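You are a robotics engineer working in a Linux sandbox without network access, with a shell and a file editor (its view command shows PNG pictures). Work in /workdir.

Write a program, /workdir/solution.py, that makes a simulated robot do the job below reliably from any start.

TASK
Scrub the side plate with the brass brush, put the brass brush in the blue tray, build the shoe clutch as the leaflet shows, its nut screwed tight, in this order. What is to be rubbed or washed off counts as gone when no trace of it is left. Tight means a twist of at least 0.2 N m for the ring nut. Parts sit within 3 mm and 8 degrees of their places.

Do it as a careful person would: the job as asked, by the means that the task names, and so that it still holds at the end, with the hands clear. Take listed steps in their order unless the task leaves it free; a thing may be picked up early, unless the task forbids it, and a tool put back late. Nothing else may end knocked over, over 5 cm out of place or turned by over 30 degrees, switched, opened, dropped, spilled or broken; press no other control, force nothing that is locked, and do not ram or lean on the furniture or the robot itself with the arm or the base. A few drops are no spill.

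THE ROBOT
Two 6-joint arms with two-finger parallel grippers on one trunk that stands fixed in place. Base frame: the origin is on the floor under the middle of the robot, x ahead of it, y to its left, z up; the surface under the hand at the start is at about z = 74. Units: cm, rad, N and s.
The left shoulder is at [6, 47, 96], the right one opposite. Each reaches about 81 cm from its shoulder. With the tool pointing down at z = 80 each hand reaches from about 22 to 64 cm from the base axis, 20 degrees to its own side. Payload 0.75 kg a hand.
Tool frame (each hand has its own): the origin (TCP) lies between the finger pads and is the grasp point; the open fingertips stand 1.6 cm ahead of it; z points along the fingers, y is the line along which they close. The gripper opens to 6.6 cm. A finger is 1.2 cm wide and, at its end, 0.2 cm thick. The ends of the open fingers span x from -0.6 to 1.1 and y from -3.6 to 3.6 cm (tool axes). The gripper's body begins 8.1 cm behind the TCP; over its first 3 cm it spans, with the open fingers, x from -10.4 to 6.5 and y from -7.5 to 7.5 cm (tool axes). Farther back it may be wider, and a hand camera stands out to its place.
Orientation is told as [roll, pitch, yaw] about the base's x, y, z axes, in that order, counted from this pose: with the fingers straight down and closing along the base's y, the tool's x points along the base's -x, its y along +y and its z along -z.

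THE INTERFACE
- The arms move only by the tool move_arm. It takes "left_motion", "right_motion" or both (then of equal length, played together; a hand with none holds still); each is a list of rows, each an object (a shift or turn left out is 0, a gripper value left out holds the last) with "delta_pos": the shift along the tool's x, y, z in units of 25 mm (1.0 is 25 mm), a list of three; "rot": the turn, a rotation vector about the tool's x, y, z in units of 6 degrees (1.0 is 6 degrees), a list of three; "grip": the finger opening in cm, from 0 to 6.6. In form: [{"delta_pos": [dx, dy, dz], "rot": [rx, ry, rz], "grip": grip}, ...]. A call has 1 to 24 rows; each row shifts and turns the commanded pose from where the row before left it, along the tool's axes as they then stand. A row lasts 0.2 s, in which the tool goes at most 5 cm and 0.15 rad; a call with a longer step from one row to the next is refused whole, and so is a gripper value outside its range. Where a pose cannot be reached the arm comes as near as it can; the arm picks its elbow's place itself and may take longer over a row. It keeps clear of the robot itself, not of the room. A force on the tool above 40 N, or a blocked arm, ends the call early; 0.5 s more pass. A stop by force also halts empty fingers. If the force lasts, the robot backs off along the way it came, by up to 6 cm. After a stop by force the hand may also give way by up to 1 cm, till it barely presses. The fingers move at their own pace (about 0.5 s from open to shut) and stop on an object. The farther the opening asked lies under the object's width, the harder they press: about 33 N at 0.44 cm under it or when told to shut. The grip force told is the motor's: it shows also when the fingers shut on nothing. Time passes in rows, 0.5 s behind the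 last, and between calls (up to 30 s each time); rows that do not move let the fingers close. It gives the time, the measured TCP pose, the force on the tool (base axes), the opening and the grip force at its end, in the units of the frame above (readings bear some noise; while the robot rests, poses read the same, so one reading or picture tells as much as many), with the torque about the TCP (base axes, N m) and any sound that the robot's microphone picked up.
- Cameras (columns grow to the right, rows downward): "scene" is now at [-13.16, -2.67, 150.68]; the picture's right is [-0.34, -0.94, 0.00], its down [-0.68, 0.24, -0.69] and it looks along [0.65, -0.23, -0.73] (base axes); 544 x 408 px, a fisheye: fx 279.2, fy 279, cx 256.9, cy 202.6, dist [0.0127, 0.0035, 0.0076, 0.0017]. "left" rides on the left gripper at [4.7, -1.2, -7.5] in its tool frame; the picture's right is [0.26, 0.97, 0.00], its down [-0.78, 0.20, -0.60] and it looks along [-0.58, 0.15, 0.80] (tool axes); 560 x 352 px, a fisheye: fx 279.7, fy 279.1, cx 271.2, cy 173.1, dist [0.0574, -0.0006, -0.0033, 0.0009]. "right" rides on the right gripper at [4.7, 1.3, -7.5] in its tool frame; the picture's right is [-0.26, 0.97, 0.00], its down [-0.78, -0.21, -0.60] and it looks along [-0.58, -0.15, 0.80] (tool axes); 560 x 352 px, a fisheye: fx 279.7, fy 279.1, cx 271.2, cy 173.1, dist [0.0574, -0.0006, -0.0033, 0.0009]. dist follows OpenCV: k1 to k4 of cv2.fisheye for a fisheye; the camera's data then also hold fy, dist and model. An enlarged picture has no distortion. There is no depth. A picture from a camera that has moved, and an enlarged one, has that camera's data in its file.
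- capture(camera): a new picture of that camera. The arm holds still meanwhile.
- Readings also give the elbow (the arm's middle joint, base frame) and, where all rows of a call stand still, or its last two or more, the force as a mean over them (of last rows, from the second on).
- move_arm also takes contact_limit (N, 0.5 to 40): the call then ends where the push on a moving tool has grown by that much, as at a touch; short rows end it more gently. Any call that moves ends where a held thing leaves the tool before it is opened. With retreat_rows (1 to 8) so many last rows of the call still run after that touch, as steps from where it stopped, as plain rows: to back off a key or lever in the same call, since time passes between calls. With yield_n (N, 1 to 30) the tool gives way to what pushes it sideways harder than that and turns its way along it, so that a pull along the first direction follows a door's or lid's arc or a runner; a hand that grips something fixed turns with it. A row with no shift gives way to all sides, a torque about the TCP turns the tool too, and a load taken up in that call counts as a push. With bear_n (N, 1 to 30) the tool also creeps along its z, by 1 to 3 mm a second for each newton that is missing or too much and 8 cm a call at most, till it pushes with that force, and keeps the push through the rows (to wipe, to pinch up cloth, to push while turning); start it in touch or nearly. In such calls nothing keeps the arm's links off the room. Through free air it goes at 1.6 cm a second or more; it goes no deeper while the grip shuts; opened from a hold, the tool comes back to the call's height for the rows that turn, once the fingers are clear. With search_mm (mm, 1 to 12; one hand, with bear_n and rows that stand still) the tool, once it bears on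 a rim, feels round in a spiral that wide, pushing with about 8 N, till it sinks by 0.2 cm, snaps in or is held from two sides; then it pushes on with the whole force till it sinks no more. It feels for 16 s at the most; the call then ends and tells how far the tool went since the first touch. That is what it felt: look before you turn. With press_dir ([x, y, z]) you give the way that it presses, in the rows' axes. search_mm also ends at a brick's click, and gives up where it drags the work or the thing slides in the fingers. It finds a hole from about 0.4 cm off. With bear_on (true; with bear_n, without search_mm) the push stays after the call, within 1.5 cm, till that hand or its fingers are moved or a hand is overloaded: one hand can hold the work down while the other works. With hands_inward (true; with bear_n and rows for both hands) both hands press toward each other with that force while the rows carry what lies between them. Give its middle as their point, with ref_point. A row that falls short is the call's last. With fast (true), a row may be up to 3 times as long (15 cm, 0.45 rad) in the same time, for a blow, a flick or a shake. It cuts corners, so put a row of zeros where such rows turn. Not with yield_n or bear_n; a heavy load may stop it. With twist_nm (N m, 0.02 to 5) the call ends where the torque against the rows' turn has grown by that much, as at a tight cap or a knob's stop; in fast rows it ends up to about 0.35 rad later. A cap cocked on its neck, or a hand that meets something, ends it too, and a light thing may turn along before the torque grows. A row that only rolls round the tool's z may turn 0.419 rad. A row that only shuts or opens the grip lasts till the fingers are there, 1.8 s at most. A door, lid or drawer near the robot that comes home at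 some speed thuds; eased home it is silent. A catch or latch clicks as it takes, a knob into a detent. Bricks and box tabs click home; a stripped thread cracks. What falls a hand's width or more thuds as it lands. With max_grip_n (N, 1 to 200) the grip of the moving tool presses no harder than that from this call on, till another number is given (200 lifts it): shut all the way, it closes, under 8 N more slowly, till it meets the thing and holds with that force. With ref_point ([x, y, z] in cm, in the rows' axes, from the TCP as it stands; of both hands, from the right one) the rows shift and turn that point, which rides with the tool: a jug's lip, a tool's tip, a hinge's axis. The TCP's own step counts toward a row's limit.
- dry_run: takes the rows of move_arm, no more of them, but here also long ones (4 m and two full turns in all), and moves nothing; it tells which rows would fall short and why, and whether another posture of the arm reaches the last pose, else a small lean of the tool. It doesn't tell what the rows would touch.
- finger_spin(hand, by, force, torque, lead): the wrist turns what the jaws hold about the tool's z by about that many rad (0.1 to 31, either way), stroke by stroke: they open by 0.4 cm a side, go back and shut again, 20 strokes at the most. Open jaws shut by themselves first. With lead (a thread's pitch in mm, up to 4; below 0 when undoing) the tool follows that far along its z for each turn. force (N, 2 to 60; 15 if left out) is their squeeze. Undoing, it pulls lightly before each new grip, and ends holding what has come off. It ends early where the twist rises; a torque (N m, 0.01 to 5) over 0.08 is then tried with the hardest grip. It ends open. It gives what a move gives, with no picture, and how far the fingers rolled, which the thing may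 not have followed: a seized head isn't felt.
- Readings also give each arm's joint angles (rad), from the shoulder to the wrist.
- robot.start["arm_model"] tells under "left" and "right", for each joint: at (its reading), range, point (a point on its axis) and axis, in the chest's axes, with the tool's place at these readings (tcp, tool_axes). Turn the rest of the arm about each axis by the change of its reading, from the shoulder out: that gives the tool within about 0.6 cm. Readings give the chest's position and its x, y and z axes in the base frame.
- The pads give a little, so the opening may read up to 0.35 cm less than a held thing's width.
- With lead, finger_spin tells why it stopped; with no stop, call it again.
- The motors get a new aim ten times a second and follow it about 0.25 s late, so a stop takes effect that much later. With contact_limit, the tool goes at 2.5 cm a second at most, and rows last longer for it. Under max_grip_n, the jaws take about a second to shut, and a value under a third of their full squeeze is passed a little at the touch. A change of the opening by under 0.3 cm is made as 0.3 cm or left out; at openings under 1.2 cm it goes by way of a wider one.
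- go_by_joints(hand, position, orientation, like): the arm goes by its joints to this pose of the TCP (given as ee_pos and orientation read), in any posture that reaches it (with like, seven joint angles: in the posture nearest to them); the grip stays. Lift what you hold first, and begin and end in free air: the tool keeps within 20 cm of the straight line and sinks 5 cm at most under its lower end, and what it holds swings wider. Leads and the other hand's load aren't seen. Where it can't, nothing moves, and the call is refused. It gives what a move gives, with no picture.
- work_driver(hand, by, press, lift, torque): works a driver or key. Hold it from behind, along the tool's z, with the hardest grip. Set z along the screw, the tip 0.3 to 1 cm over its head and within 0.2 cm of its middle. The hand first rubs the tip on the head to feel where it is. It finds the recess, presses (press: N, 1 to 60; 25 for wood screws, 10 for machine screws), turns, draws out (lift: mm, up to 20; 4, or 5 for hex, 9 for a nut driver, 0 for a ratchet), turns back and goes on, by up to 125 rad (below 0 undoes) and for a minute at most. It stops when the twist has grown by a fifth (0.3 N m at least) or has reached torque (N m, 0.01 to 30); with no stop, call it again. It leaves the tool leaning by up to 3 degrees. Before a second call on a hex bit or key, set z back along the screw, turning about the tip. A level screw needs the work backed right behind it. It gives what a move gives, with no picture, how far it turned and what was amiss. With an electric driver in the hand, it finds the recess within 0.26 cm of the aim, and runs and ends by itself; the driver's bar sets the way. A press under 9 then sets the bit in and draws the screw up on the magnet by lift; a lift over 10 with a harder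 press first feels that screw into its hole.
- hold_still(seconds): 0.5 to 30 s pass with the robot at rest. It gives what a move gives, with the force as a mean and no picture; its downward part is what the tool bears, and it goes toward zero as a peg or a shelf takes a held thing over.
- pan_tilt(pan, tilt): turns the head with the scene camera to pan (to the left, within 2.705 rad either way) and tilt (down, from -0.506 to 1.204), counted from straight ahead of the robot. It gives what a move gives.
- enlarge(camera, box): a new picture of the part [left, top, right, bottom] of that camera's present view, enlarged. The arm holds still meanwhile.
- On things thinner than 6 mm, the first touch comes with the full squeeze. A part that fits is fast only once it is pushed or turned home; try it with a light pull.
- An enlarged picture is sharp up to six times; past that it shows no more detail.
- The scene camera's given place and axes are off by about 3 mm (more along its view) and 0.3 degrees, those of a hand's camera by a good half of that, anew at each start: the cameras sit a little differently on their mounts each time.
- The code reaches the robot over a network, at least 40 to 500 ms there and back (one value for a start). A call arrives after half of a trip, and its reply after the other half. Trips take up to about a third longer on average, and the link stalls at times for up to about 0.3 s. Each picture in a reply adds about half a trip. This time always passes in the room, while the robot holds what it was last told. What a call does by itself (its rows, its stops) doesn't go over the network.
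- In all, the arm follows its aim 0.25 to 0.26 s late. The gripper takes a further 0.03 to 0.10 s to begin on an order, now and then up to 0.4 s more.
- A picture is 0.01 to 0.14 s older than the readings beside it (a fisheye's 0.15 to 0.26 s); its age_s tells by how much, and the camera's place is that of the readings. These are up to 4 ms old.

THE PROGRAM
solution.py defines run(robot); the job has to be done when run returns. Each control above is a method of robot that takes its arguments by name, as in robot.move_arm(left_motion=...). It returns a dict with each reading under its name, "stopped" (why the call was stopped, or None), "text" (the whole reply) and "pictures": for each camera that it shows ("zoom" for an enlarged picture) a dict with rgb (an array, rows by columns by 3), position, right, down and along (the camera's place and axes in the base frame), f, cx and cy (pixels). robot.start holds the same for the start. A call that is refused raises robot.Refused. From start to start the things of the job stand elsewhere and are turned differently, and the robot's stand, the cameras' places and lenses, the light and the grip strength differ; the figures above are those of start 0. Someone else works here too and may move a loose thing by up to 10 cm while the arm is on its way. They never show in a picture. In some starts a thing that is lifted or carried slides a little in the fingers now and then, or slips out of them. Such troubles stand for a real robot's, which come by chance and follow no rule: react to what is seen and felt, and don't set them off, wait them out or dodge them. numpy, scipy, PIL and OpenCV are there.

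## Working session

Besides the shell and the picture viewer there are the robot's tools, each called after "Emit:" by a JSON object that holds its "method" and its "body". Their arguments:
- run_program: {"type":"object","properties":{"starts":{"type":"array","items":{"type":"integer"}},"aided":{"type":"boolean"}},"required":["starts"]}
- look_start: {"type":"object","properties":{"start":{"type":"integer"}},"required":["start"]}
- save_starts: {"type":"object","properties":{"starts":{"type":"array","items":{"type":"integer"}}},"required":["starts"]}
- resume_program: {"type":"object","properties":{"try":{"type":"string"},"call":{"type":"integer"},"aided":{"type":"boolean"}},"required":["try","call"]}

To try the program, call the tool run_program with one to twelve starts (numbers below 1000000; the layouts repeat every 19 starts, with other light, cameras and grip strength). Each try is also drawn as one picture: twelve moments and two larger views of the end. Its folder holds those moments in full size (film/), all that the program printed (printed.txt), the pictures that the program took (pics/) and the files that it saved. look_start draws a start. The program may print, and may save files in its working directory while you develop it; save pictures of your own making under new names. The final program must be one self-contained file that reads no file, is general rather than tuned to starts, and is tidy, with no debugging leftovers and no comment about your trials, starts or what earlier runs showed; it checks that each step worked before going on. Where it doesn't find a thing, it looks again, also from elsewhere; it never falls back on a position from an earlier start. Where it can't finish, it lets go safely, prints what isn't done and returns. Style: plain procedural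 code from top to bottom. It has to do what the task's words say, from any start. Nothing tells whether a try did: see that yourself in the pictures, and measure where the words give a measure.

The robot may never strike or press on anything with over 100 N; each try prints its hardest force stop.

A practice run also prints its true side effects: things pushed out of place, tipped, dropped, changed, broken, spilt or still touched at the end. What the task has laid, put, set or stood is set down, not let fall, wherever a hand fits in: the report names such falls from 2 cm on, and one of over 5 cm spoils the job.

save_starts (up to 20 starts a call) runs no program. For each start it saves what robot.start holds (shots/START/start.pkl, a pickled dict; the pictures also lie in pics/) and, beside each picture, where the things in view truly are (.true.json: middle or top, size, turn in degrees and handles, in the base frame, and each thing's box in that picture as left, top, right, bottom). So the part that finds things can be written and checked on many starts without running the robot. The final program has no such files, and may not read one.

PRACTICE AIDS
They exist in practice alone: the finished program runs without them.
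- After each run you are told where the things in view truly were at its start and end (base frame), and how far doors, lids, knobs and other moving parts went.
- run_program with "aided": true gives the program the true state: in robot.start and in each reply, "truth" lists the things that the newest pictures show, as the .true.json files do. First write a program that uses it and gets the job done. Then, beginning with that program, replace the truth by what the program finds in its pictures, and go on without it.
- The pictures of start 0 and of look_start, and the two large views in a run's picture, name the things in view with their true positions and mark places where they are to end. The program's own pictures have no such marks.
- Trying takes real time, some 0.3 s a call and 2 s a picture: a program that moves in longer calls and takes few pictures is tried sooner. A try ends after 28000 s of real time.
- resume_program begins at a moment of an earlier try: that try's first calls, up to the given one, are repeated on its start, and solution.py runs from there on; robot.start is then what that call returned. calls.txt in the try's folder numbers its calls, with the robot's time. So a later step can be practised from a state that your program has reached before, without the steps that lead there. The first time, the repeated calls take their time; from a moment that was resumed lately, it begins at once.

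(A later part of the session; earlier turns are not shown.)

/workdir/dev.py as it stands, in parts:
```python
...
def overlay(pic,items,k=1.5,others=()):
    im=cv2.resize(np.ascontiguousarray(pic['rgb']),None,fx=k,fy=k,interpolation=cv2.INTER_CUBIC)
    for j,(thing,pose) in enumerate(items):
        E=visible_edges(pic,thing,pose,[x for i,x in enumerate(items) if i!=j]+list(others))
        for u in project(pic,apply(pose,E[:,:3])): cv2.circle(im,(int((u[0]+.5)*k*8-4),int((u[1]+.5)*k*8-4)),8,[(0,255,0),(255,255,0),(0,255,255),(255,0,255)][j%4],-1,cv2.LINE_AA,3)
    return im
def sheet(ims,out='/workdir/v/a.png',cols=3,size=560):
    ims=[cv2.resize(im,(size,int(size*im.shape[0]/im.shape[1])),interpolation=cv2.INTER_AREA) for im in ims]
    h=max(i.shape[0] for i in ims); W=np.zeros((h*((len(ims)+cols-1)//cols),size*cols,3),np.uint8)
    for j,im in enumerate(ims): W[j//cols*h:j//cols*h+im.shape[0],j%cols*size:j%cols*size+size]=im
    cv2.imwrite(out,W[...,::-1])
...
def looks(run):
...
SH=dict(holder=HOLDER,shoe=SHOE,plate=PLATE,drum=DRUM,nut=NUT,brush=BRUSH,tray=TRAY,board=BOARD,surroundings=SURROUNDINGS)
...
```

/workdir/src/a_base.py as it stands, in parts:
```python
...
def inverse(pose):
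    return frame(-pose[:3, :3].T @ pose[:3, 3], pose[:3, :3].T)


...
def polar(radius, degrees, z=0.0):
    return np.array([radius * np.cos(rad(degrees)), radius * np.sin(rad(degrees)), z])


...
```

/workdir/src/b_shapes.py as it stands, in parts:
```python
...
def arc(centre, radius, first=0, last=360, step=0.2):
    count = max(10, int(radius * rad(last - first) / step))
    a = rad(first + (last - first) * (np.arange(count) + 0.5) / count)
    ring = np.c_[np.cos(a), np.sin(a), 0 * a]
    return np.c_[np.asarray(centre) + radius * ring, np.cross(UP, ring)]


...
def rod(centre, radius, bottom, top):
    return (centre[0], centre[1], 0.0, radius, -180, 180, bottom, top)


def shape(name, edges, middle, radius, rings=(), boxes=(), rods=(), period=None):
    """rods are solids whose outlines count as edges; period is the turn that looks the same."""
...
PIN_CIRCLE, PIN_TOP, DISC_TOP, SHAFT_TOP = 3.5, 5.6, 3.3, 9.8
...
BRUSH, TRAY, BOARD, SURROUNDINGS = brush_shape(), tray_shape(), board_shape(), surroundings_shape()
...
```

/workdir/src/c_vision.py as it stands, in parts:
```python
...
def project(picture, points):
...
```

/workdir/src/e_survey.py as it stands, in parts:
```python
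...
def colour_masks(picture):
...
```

View /workdir/v/a.png

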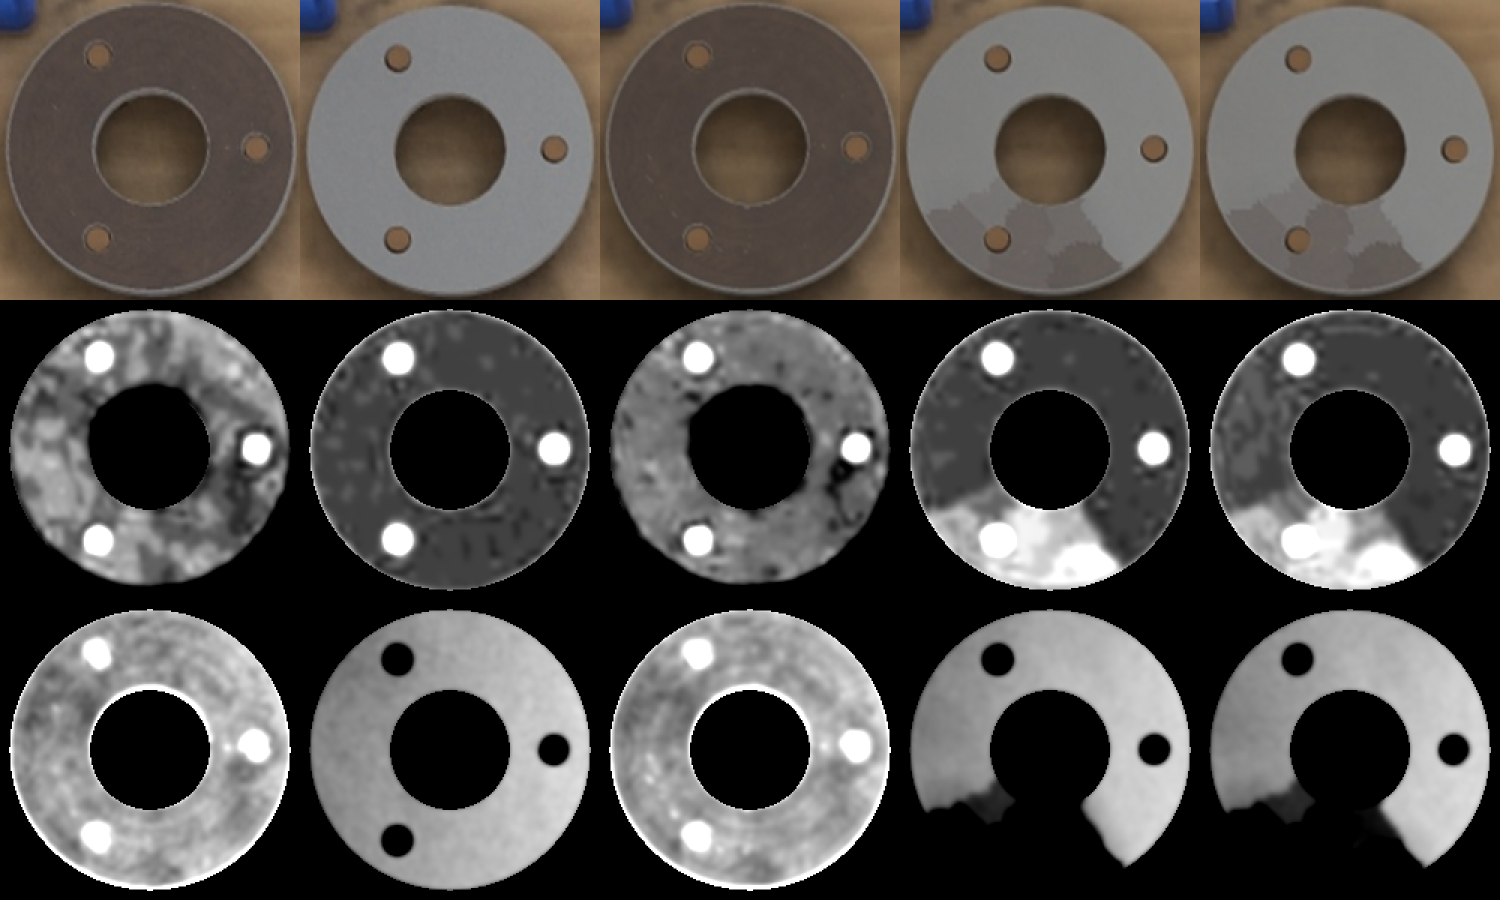

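```bash
cd /workdir && grep -- "-> survey" runs/009_start18/log.txt | cut -c1-20,130-420; python3 - <<'E'
from dev import *
import re,collections
Q=collections.defaultdict(list)
for f in glob.glob('runs/00[89]_*/log.txt'):
    for m in re.finditer(r'fit (\w+) q([\d.]+)',open(f).read()): Q[m[1]].append(float(m[2]))
for k,v in Q.items(): print(k,len(v),np.percentile(v,[0,2,5,10,25,50,90]).round(2))
L=looks('009_start18'); ns=[n for n in L if n>164]; print(ns,[[ (f[0],round(f[2],2)) for f in L[n]['fits']] for n in ns])
ov=L[ns[0]]['pic']; m=colour_masks(ov)
ims=[ov['rgb'],np.dstack([m['grey']*255]*3).astype(np.uint8)]+[overlay(L[n]['pic'],[(SH[a],p) for a,p,q in L[n]['fits']]) for n in ns[1:]]
sheet(ims,cols=4,size=400)
E
```

```text
[11 7]    -> survey  ([43.1, 17.8, 76.7], 0), 'brush': ([37.7, -3.7, 76.4], 13), 'drum': ([62.8, -16.3, 78.1], 1), 'shoe 1': ([52.0, -9.2, 76.0], 1), 'shoe 2': ([50.2, -24.7, 75.5], 17), 'shoe 3': ([41.7, -24.1, 75.5], 19), 'nut': ([51.9, 16.2, 75.8], 1)} cpu1.8
[49 52]    -> survey: ([43.1, 17.8, 76.7], 0), 'brush': ([37.7, -3.7, 76.4], 13), 'drum': ([62.7, -16.3, 78.1], 1), 'shoe 2': ([41.7, -24.1, 75.6], 19), 'shoe 3': ([50.2, -24.7, 75.5], 17), 'nut': ([51.9, 16.2, 75.8], 1)} cpu1.5
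[102 124]    -> surve': ([43.1, 17.8, 76.7], 0), 'brush': ([37.7, -3.7, 76.4], 13), 'drum': ([62.8, -16.3, 78.1], 1), 'shoe 3': ([50.2, -24.7, 75.4], 17), 'nut': ([51.9, 16.2, 75.8], 1)} cpu1.3
[140 171]    -> surve': ([43.2, 17.8, 76.7], 0), 'brush': ([37.7, -3.7, 76.4], 13), 'drum': ([62.8, -16.3, 78.1], 1), 'nut': ([51.9, 16.2, 75.8], 1)} cpu1.0
[170 211]    -> survh': ([37.7, -3.7, 76.4], 13), 'nut': ([51.9, 16.2, 75.8], 1)} cpu1.0
shoe 211 [0.23 0.43 0.66 0.71 0.77 0.87 0.94]
holder 275 [0.19 0.55 0.6  0.62 0.69 0.76 0.86]
plate 121 [0.18 0.63 0.66 0.68 0.73 0.77 0.84]
drum 32 [0.7  0.7  0.71 0.72 0.74 0.78 0.84]
nut 89 [0.58 0.59 0.62 0.65 0.69 0.71 0.89]
brush 119 [0.28 0.34 0.44 0.56 0.61 0.68 0.75]
tray 1 [0.67 0.67 0.67 0.67 0.67 0.67 0.67]
[166, 167, 168, 169, 170] [[], [('holder', 0.62)], [('tray', 0.7), ('nut', 0.8)], [('brush', 0.82)], [('drum', 0.25), ('drum', 0.31), ('drum', 0.24), ('drum', 0.33)]]
```

View /workdir/v/a.png

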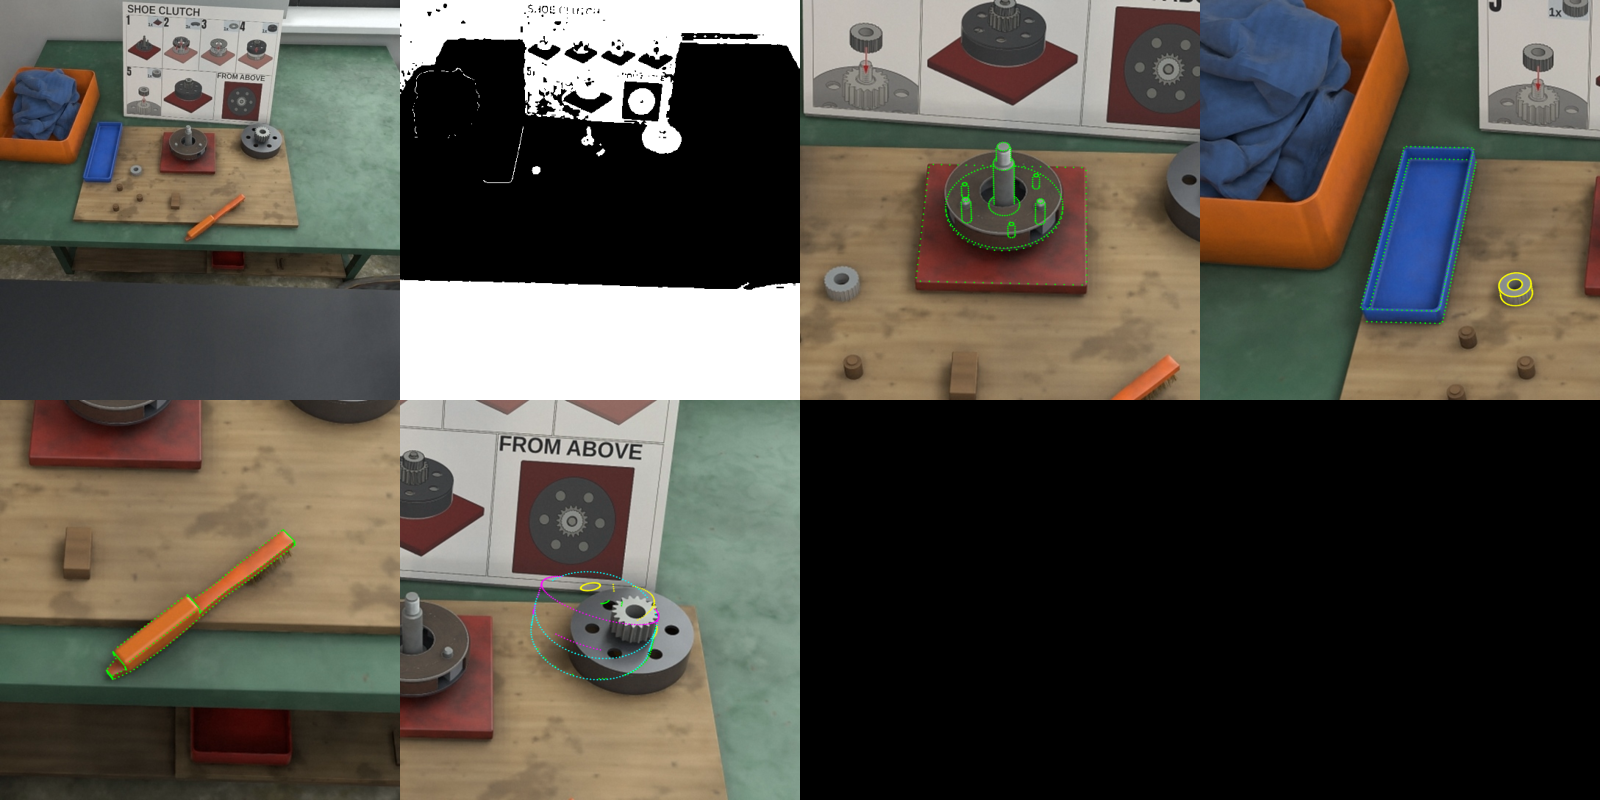

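```bash
cd /workdir && python3 - <<'E'
from dev import *
ims=[]
L=looks('009_start10'); print([(n,[(f[0],round(f[2],2)) for f in r['fits']]) for n,r in L.items() if 10<n<36])
for n in (88,):
    r=L[n]; p=[f for f in r['fits'] if f[0]=='brush'][-1][1]
    im=overlay(r['pic'],[(BRUSH,p)],k=3); ims.append(im[100:900,150:950]); ims.append(cv2.resize(r['pic']['rgb'],None,fx=3,fy=3)[100:900,150:950])
L=looks('009_start18'); r=L[168]; b=r['state']['world']['board'][1]
pl=looks('009_start18')[14]['state']['world']['plate'][1]; print(inverse(b)@pl)
rods=[rod(polar(PIN_CIRCLE,a),0.62,-1.4,0) for a in (0,120,240)]+[rod(polar(PIN_CIRCLE,a),0.39,0,.2) for a in (0,120,240)]
ST=shape('stand',[arc(polar(PIN_CIRCLE,a,z),rr,step=.1) for a in (0,120,240) for z,rr in ((-1.4,.62),(0,.62),(.2,.39))],O,4.5,rods=rods)
im=overlay(r['pic'],[(ST,pl)],k=5); u=(project(r['pic'],pl[:3,3])*5).astype(int); ims.append(im[u[1]-450:,u[0]-400:u[0]+400])
sheet(ims,cols=3,size=530)
for n,r in L.items():
    if 140<n<160: print(n,r['camera'],[(f[0],round(f[2],2)) for f in r['fits']])
E
```

```text
[(11, [('shoe', 0.91)]), (13, [('brush', 0.82)]), (15, [('brush', 0.74)]), (17, [('brush', 0.67)]), (19, [('brush', 0.75)]), (21, [('brush', 0.75)]), (24, [('brush', 0.75)]), (27, [('brush', 0.79), ('plate', 0.83)]), (29, [('brush', 0.78), ('plate', 0.69)]), (33, [('brush', 0.71), ('plate', 0.69)])]Traceback (most recent call last):
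  File "<stdin>", line 8, in <module>
KeyError: 14
```

View /workdir/v/a.png

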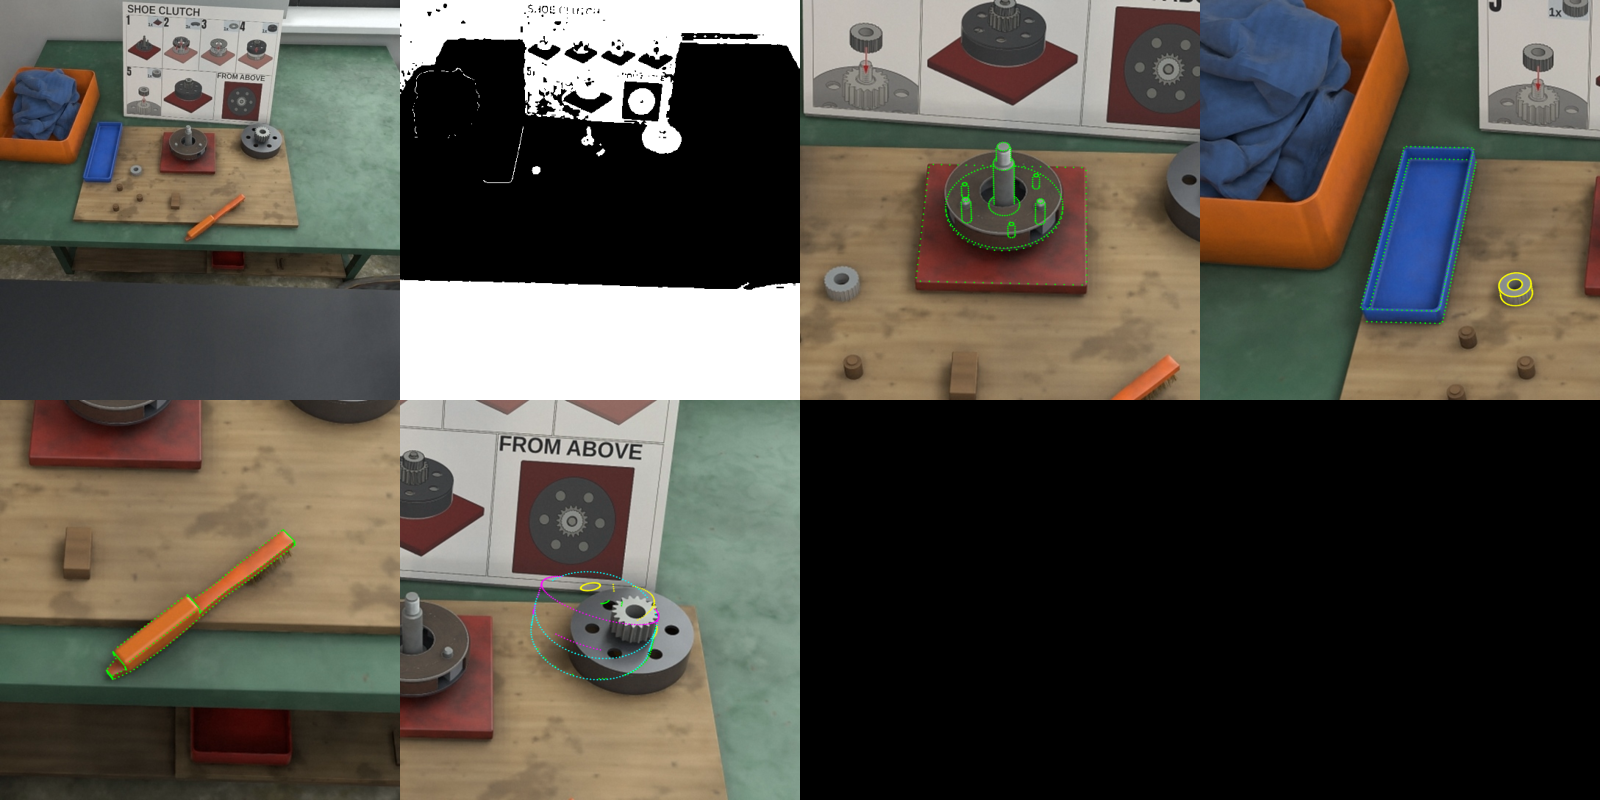

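```bash
cd /workdir && python3 - <<'E'
from dev import *
ims=[]
L=looks('009_start10')
for n in (88,):
    r=L[n]; p=[f for f in r['fits'] if f[0]=='brush'][-1][1]
    im=overlay(r['pic'],[(BRUSH,p)],k=3); ims.append(im[100:900,150:950]); ims.append(cv2.resize(r['pic']['rgb'],None,fx=3,fy=3)[100:900,150:950])
L=looks('009_start18'); r=L[168]; b=r['state']['world']['board'][1]
pl=L[[n for n in L if n>12][0]]['state']['world']['plate'][1]; print(inverse(b)@pl)
rods=[rod(polar(PIN_CIRCLE,a),0.62,-1.4,0) for a in (0,120,240)]+[rod(polar(PIN_CIRCLE,a),0.39,0,.2) for a in (0,120,240)]
ST=shape('stand',[arc(polar(PIN_CIRCLE,a,z),rr,step=.1) for a in (0,120,240) for z,rr in ((-1.4,.62),(0,.62),(.2,.39))],O,4.5,rods=rods)
im=overlay(r['pic'],[(ST,pl)],k=5); u=(project(r['pic'],pl[:3,3])*5).astype(int); ims.append(im[u[1]-450:,u[0]-400:u[0]+400])
for n,r in L.items():
    if 140<n<152: print(n,r['camera'],[(f[0],round(f[2],2)) for f in r['fits']])
ns=[n for n in L if 141<n<152 and L[n]['camera']!='scene']
for n in ns[-3:]:
    r=L[n]; f=r['fits'][-1]; ims.append(overlay(r['pic'],[(ST,[x for x in L[ns[-2]]['fits']][-1][1])],k=2))
sheet(ims,cols=3,size=530)
E
```

```text
[[ 0.86 -0.51  0.   -9.97]
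 [ 0.51  0.86  0.   14.73]
 [ 0.    0.    1.    1.4 ]
 [ 0.    0.    0.    1.  ]]
142 left [('plate', 0.84)]
144 left [('plate', 0.85)]
146 left [('plate', 0.87)]
149 left [('plate', 0.83)]
151 left [('plate', 0.82), ('holder', 0.69)]
```

View /workdir/v/a.png

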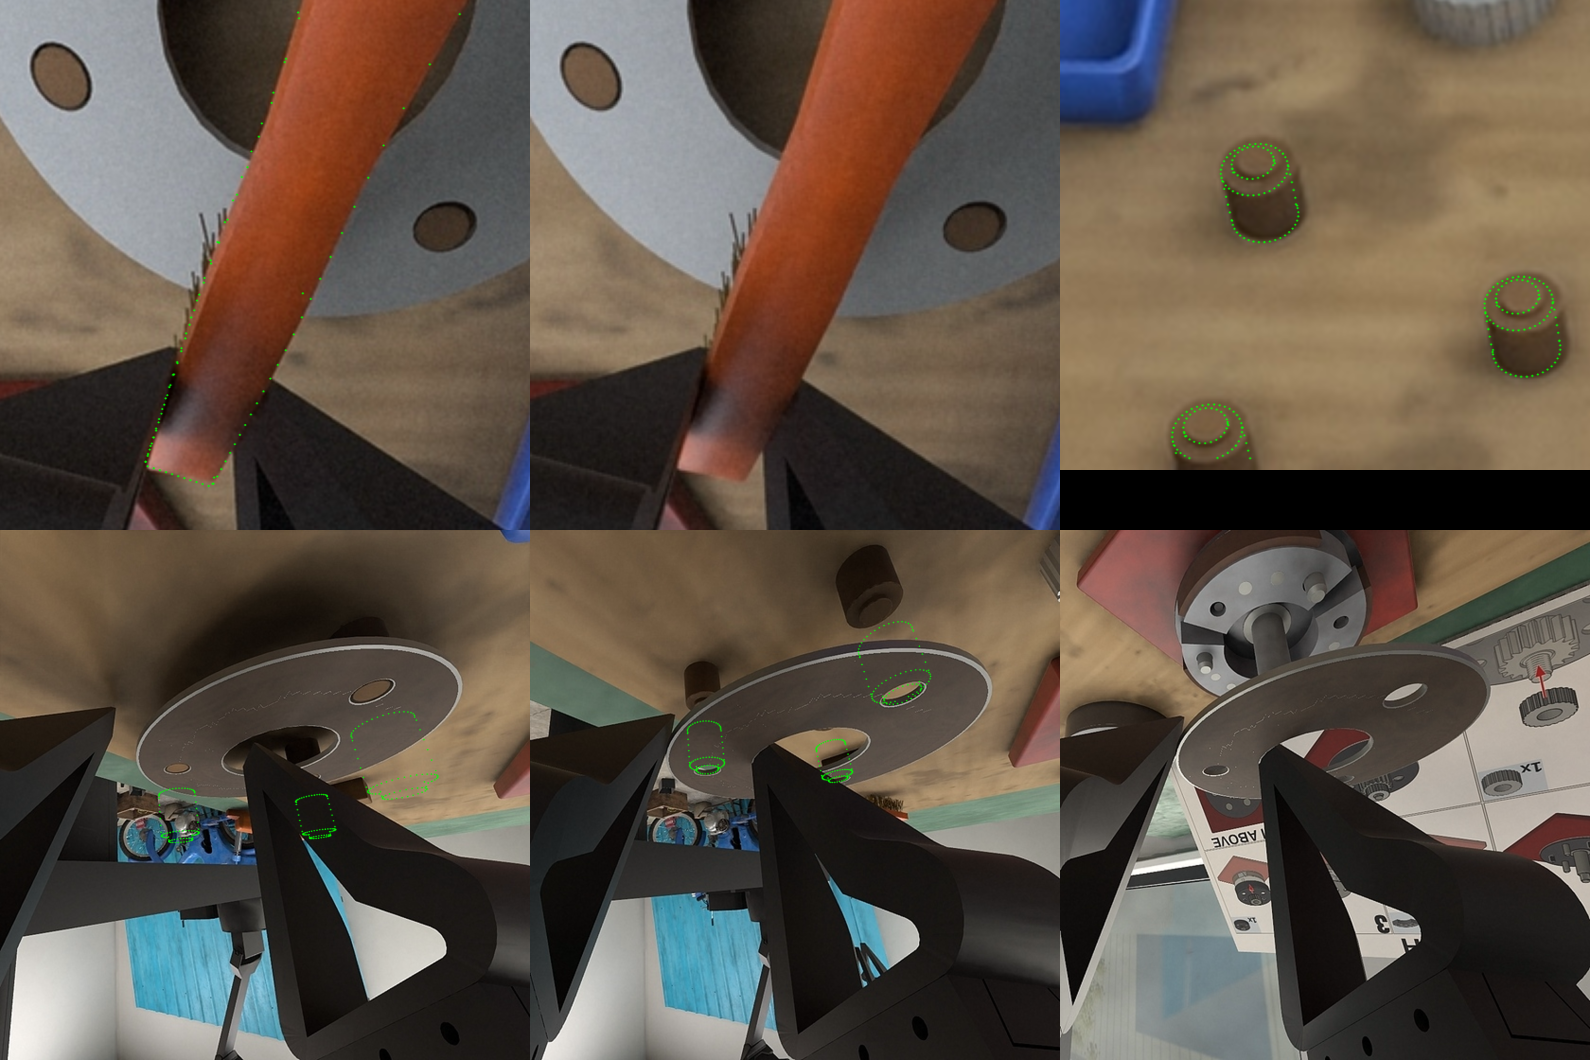

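```bash
cd /workdir && awk -F'[][ ]' '$2>=190 && $2<=265' runs/009_start8/log.txt | grep -E "misfit|move|plan_move|take|let_go|fit (drum|nut)" | sed -e 's/dq [^F]*//' -e 's/  */ /g' | cut -c1-150 | tail -78; cat t_plan.py
```

```text
[200 228] move r 15 to [53.29 2.02 90.87] by [-2.17 25. 9.4 ] err [-0.02 -0.13 -0.17] F [-5. -5. -1.] w3.94 e0.91 tz-0.10 
[201 228] fit drum q0.76 d [ 0. -0. 0.] r [-0.2 0. -0.1] 1
[202 228] fit drum q0.78 d [ 0.1 -0.02 0.43] r [ 1. -1.4 -0. ] 1
[203 230] move r 5 to [53.29 2.03 87.92] by [-0.51 0.17 -2.76] err [ 0.14 0.01 -0.02] F [-1. -1. 1.] w3.94 e0.91 tz0.27 
[204 230] fit drum q0.76 d [ 0.01 0. -0.01] r [ 0. 0.1 -0. ] 1
[205 230] fit drum q0.76 d [-0.21 0.05 0.26] r [ 0.4 -0.3 0. ] 1
[205 230] misfit z8.05 [ 0.22 0.08 -0.02] r [ 0.3 -0.2 -0. ]
[206 233] move r 6 to [53.29 2.03 87.92] by [-0.2 -0.05 0.02] err [ 0.16 -0.07 -0.38] F [-0. 0. -4.] w3.94 e0.92 tz-0.14 
[207 233] fit drum q0.80 d [-0.02 0. 0.03] r [-0.1 -1.6 0.1] 1
[208 233] fit drum q0.70 d [-0.19 -0.02 0.14] r [0.3 0.1 0. ] 1
[208 233] misfit z8.05 [ 0.16 0.04 -0.38] r [ 1.9 -0.5 -0.4]
[209 236] move r 6 to [53.3 2.05 87.94] by [-0.11 0.11 0.4 ] err [-0.07 0.02 0.13] F [ 3. 1. -2.] w3.94 e0.88 tz0.20 
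[210 236] fit drum q0.79 d [-0.01 0. 0.01] r [-0.1 -0.8 0. ] 1
[211 236] fit drum q0.74 d [-0.26 0.03 0.17] r [-0.1 0. 0. ] 1
[211 236] misfit z8.05 [-0.15 0.08 0.12] r [ 0.4 -0.1 0.3]
[212 238] move r 5 to [53.3 2.06 87.95] by [ 0.15 -0.05 -0.12] err [0.05 0.04 0.12] F [-3. -2. -1.] w3.94 e0.87 tz0.00 
[213 238] fit drum q0.80 d [-0. 0. 0.01] r [ 0. -0.5 0. ] 1
[214 238] fit drum q0.74 d [-0.14 -0.01 0.18] r [-0.2 -0. 0. ] 1
[214 238] misfit z8.05 [0.11 0.08 0.12] r [ 0.5 -0.2 -0. ]
[215 240] move r 5 to [53.3 2.07 87.95] by [-0.09 -0.04 -0.11] err [-0.02 -0.05 0.02] F [ 1. -0. -0.] w3.94 e0.87 tz0.23 
[216 240] fit drum q0.79 d [-0.01 0. 0.01] r [-0. -0.7 0. ] 1
[217 240] fit drum q0.73 d [-0.2 0.01 0.17] r [0. 0. 0.] 1
[217 240] misfit z8.05 [-0.03 0.01 0.02] r [ 0.7 -0.1 0.3]
[218 242] move r 5 to [53.27 2.03 86.26] by [ 0. -0. -1.72] err [0.13 0.04 0.35] F [ 1. -0. -0.] w3.94 e0.88 tz0.22 
[219 242] fit drum q0.78 d [-0. -0. 0.] r [-0. -0. -0.] 1
[220 242] fit drum q0.71 d [-0.12 -0. 0.14] r [ 0.1 0. -0. ] 1
[220 242] misfit z6.35 [0.15 0.08 0.35] r [ 1. -0.4 0.2]
[221 244] move r 2 to [53.31 2.07 85.96] by [-0.11 0. -0.64] err [ 0.13 -0. 0.32] F [-13. -11. -1.] w3.94 e0.87 tz-0.20 
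[222 244] fit drum q0.79 d [-0. -0. 0.] r [ 0. -0. -0.] 1
[223 244] fit drum q0.70 d [-0.15 0.01 0.17] r [-0.1 -0.1 -0. ] 1
[223 244] misfit z6.35 [0.18 0.03 0.02] r [ 0.1 -0.4 -0.2]
[224 246] move r 5 to [53.45 2.09 84.6 ] by [ 0. -0. -1.68] err [-0.03 0.05 0.26] F [ 2. 0. -0.] w3.94 e0.88 tz0.19 
[225 246] fit drum q0.76 d [-0. 0. 0.] r [-0.1 -0. -0.1] 1
[226 246] fit drum q0.74 d [-0.17 -0.02 0.16] r [-0. 0.2 0. ] 1
[226 246] misfit z4.69 [0.17 0.07 0.27] r [ 0.2 -0.7 -0.4]
[227 249] move r 5 to [53.41 2.13 83.31] by [ 0. -0. -1.56] err [-0.01 -0.03 0.13] F [-4. -4. 1.] w3.94 e0.89 tz0.25 
[228 249] fit drum q0.76 d [0. 0. 0.] r [-0. -0. 0.1] 1
[229 249] fit drum q0.79 d [-0.14 -0.01 0.1 ] r [ 0.1 -0.1 -0. ] 1
[229 249] misfit z3.40 [0.12 0.03 0.12] r [ 0.2 -0.7 -0.7]
[229 249] let_go right
[231 252] move r 3 to [52.34 -0.41 86.14] by [-1.02 -2.49 2.74] err [0.16 0.33 1.48] F [13. 11. -6.] w5.34 e1.05 tz0.05 
[232 252] fit drum q0.78 d [-0. 0. -0.] r [ 0. -0. 0.] 1
[232 252] misfit z3.40 [ 0. 0. -0.] r [ 0. -0. 0.]
[233 256] move r 14 to [ 28. -44. 98.] by [-24.49 -43.91 10.38] err [-0.03 0.14 0.47] F [8. 2. 0.] w5.34 e2.08 tz-0.02 
[238 256] plan_move nut 2.5
[238 256] -> plan_move left merit 1.35 p39>p40 to [53.5 2.57 84.4 ] yaw -101 goal True cpu4.0
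[238 256] take left nut
[239 265] move l 11 to [37.22 22.6 80.79] by [ 9.58 -21.32 -17.43] err [ 0.26 -0.12 -0.51] F [-4. 6. 4.] w4.29 e1.75 tz0.24 
[240 265] fit nut q0.74 d [ 0.64 -0.35 -0.05] r [-0.4 0.5 0. ] 3
[241 266] move l 2 to [38.99 23.2 79.02] by [ 1.51 0.72 -1.31] err [-0.06 -0.19 0.13] F [-3. 3. 4.] w4.29 e1.75 tz0.26 
[242 266] fit nut q0.66 d [-0.07 -0.01 0.06] r [ 0.2 -0. -0. ] 1
[243 268] move l 2 to [39.96 24.06 77.29] by [ 1.03 1.05 -1.8 ] err [ 0.08 -0.06 0.15] F [ 0. -1. 5.] w4.29 e1.75 tz0.22 
[244 268] fit nut q0.68 d [ 0.03 0.01 -0.02] r [-0.1 0. 0. ] 1
[245 269] move l 1 to [39.99 24.06 77.29] by [-0.05 0.07 -0.17] err [-0.14 0.21 0.05] F [-3. 4. 4.] w4.29 e1.75 tz0.09 
[246 269] fit nut q0.69 d [-0.01 0.01 0.03] r [ 0.1 0. -0. ] 1
[248 272] move l 5 to [39.86 24.27 79.81] by [0. 0. 2.5] err [-0.04 0.23 0.22] F [ 6. -8. -8.] w2.66 e1.76 tz-0.20 
[249 272] fit nut q0.65 d [-0. 0.02 -0.03] r [ 0.2 0.2 -0.3] 1
[249 272] -> take w 2.66 of 2.81 in hand d [ 0.04 0.02 -0.03] r [ 0.2 0.2 -0.3] cpu0.4
[250 277] move l 20 to [51.68 4.93 90.23] by [ 11.86 -19.57 10.2 ] err [-0.23 0.07 -0.76] F [-11. 8. 1.] w2.66 e1.14 tz-0.09 
[251 277] fit nut q0.90 d [-0.04 0.02 0.13] r [-0. 0.1 0. ] 1
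[252 279] move l 2 to [53.19 3.01 88.74] by [ 1.48 -1.58 -1.43] err [ 0.01 0.12 -0.03] F [-10. 11. 2.] w2.66 e1.04 tz-0.02 
[253 279] fit nut q0.90 d [-0.01 -0.01 0.01] r [ 0.1 -0. -0.1] 1
[254 281] move l 5 to [53.19 3.02 87.54] by [ 0.01 -0.13 -1.11] err [ 0.01 -0.24 0.22] F [-0. 0. 4.] w2.66 e1.04 tz-0.04 
[255 281] fit nut q0.90 d [-0. 0. 0.01] r [-0. -0. 0.] 1
[255 281] misfit z10.20 [ 0.08 -0.21 0.25] r [-0.4 -0.6 -0.3]
[256 283] move l 5 to [53.19 3.03 87.55] by [-0.06 0.2 -0.24] err [0.07 0.05 0.05] F [ 2. -1. 4.] w2.66 e1.04 tz-0.14 
[257 283] fit nut q0.87 d [0. 0. 0.] r [-0. -0. 0.1] 1
[257 283] misfit z10.20 [0.09 0.03 0.04] r [-0. -0. 0.2]
[258 286] move l 5 to [53.19 3.03 87.55] by [-0.09 -0.03 -0.04] err [ 0.04 0.01 -0.12] F [-1. 2. 3.] w2.66 e1.04 tz-0.01 
[259 286] fit nut q0.85 d [ 0. -0. -0.] r [ 0. 0.1 -0. ] 1
[259 286] misfit z10.20 [ 0.02 0.03 -0.1 ] r [ 0.2 0.2 -0.1]
[260 287] move l 3 to [53.22 3.05 86.45] by [ 0. 0. -1.] err [ 0.03 -0.07 0.29] F [ 3. -3. 4.] w2.66 e1.05 tz-0.14 
[261 287] fit nut q0.89 d [-0.01 0. 0.02] r [-0.1 -0.3 0.1] 1
[261 287] misfit z9.10 [ 0.09 -0.08 0.27] r [-0.2 -0.2 -0.1]
[261 287] let_go left
[263 290] move l 3 to [52.09 5. 89.63] by [-1.11 1.96 3.17] err [-0.12 -0.06 -0.01] F [ 13. -12. -4.] w4.06 e1.16 tz0.07 
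[264 290] fit nut q0.74 d [-0.01 0.02 0.01] r [ 0.1 -0.1 -0. ] 1
[264 290] misfit z9.20 [-0.01 0.02 0.01] r [ 0.1 -0.1 -0. ]
from dev import *
import dev,json,os
def load(i):
    world.clear(); built.clear()
    s=pickle.load(open(f'shots/{i}/start.pkl','rb'))
    class R: start=s
    wake_arms(R)
    T=json.load(open(f'shots/{i}/pics/000_scene.true.json'))['things']
    f=sorted(glob.glob(f'runs/00[67]_start{i}/log.pkl'))[-1]; pics=[e.get('pic',e) for e in pickle.load(open(f,'rb'))]
    def z(robot,camera,lens,point,radius):
        if radius>40: return pics[1]
        return min(pics[1:],key=lambda p:np.abs(project(p,point)-272).max() if p is not pics[1] else 272-radius*p['f']/100*.8)
    head['lens']=pics[0]; dev.zoom=z; survey(None)
def desc(name,p):
    m,h,g,to,fin=p; T=to@g['pose']; P=pose_of(name)@g['pose']
    pit=lambda T:f"{np.degrees(np.arccos(-T[2,2])):.0f}{'f' if T[2,0]>.1 else ''}"
    return f"{h[0]} {m:.2f} p{pit(P)}>{pit(T)}"+('' if fin else f" via({to[0,3]:.0f},{to[1,3]:.0f})")
def sim(name,goals,grasps,rise,hands=HANDS):
    out=[]
    for k in range(3):
        p=plan_move(name,goals,grasps,rise,hands)
        if p[0]<-.6: out.append('FAIL'); break
        out.append(desc(name,p)); world[name]=(world[name][0],p[3])
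        if p[4]: break
    else: out.append('LOOP')
    return name+': '+', '.join(out)
if __name__=='__main__':
  for i in [int(a) for a in sys.argv[1:]]:
    load(i); H=pose_of('holder'); t0=time.time(); out=[]; world.pop('brush')
    for k,n in enumerate(SHOES):
        out.append(sim(n,[H@frame(3.9*UP,rot_z(rad(120*k)))],GRASPS['shoe'],3.0)); world[n]=(SHOE,H@frame(DISC_TOP*UP,rot_z(rad(120*k))))
    out.append(sim('plate',[H@frame(5.3*UP,rot_z(rad(120*k))) for k in range(3)],GRASPS['plate'],6.0))
    out.append(sim('drum',[H@frame(3.4*UP,rot_z(rad(a))) for a in range(0,360,10)],GRASPS['drum'],7.5))
    out.append(sim('nut',[H@posed_at(NUT,8.8*UP,rot_z(rad(a))@w) for a in range(0,360,10) for w in (UPRIGHT,OVERTURNED)],GRASPS['nut'],2.5))
    print(i,f'{time.time()-t0:.0f}s',' | '.join(out))
```

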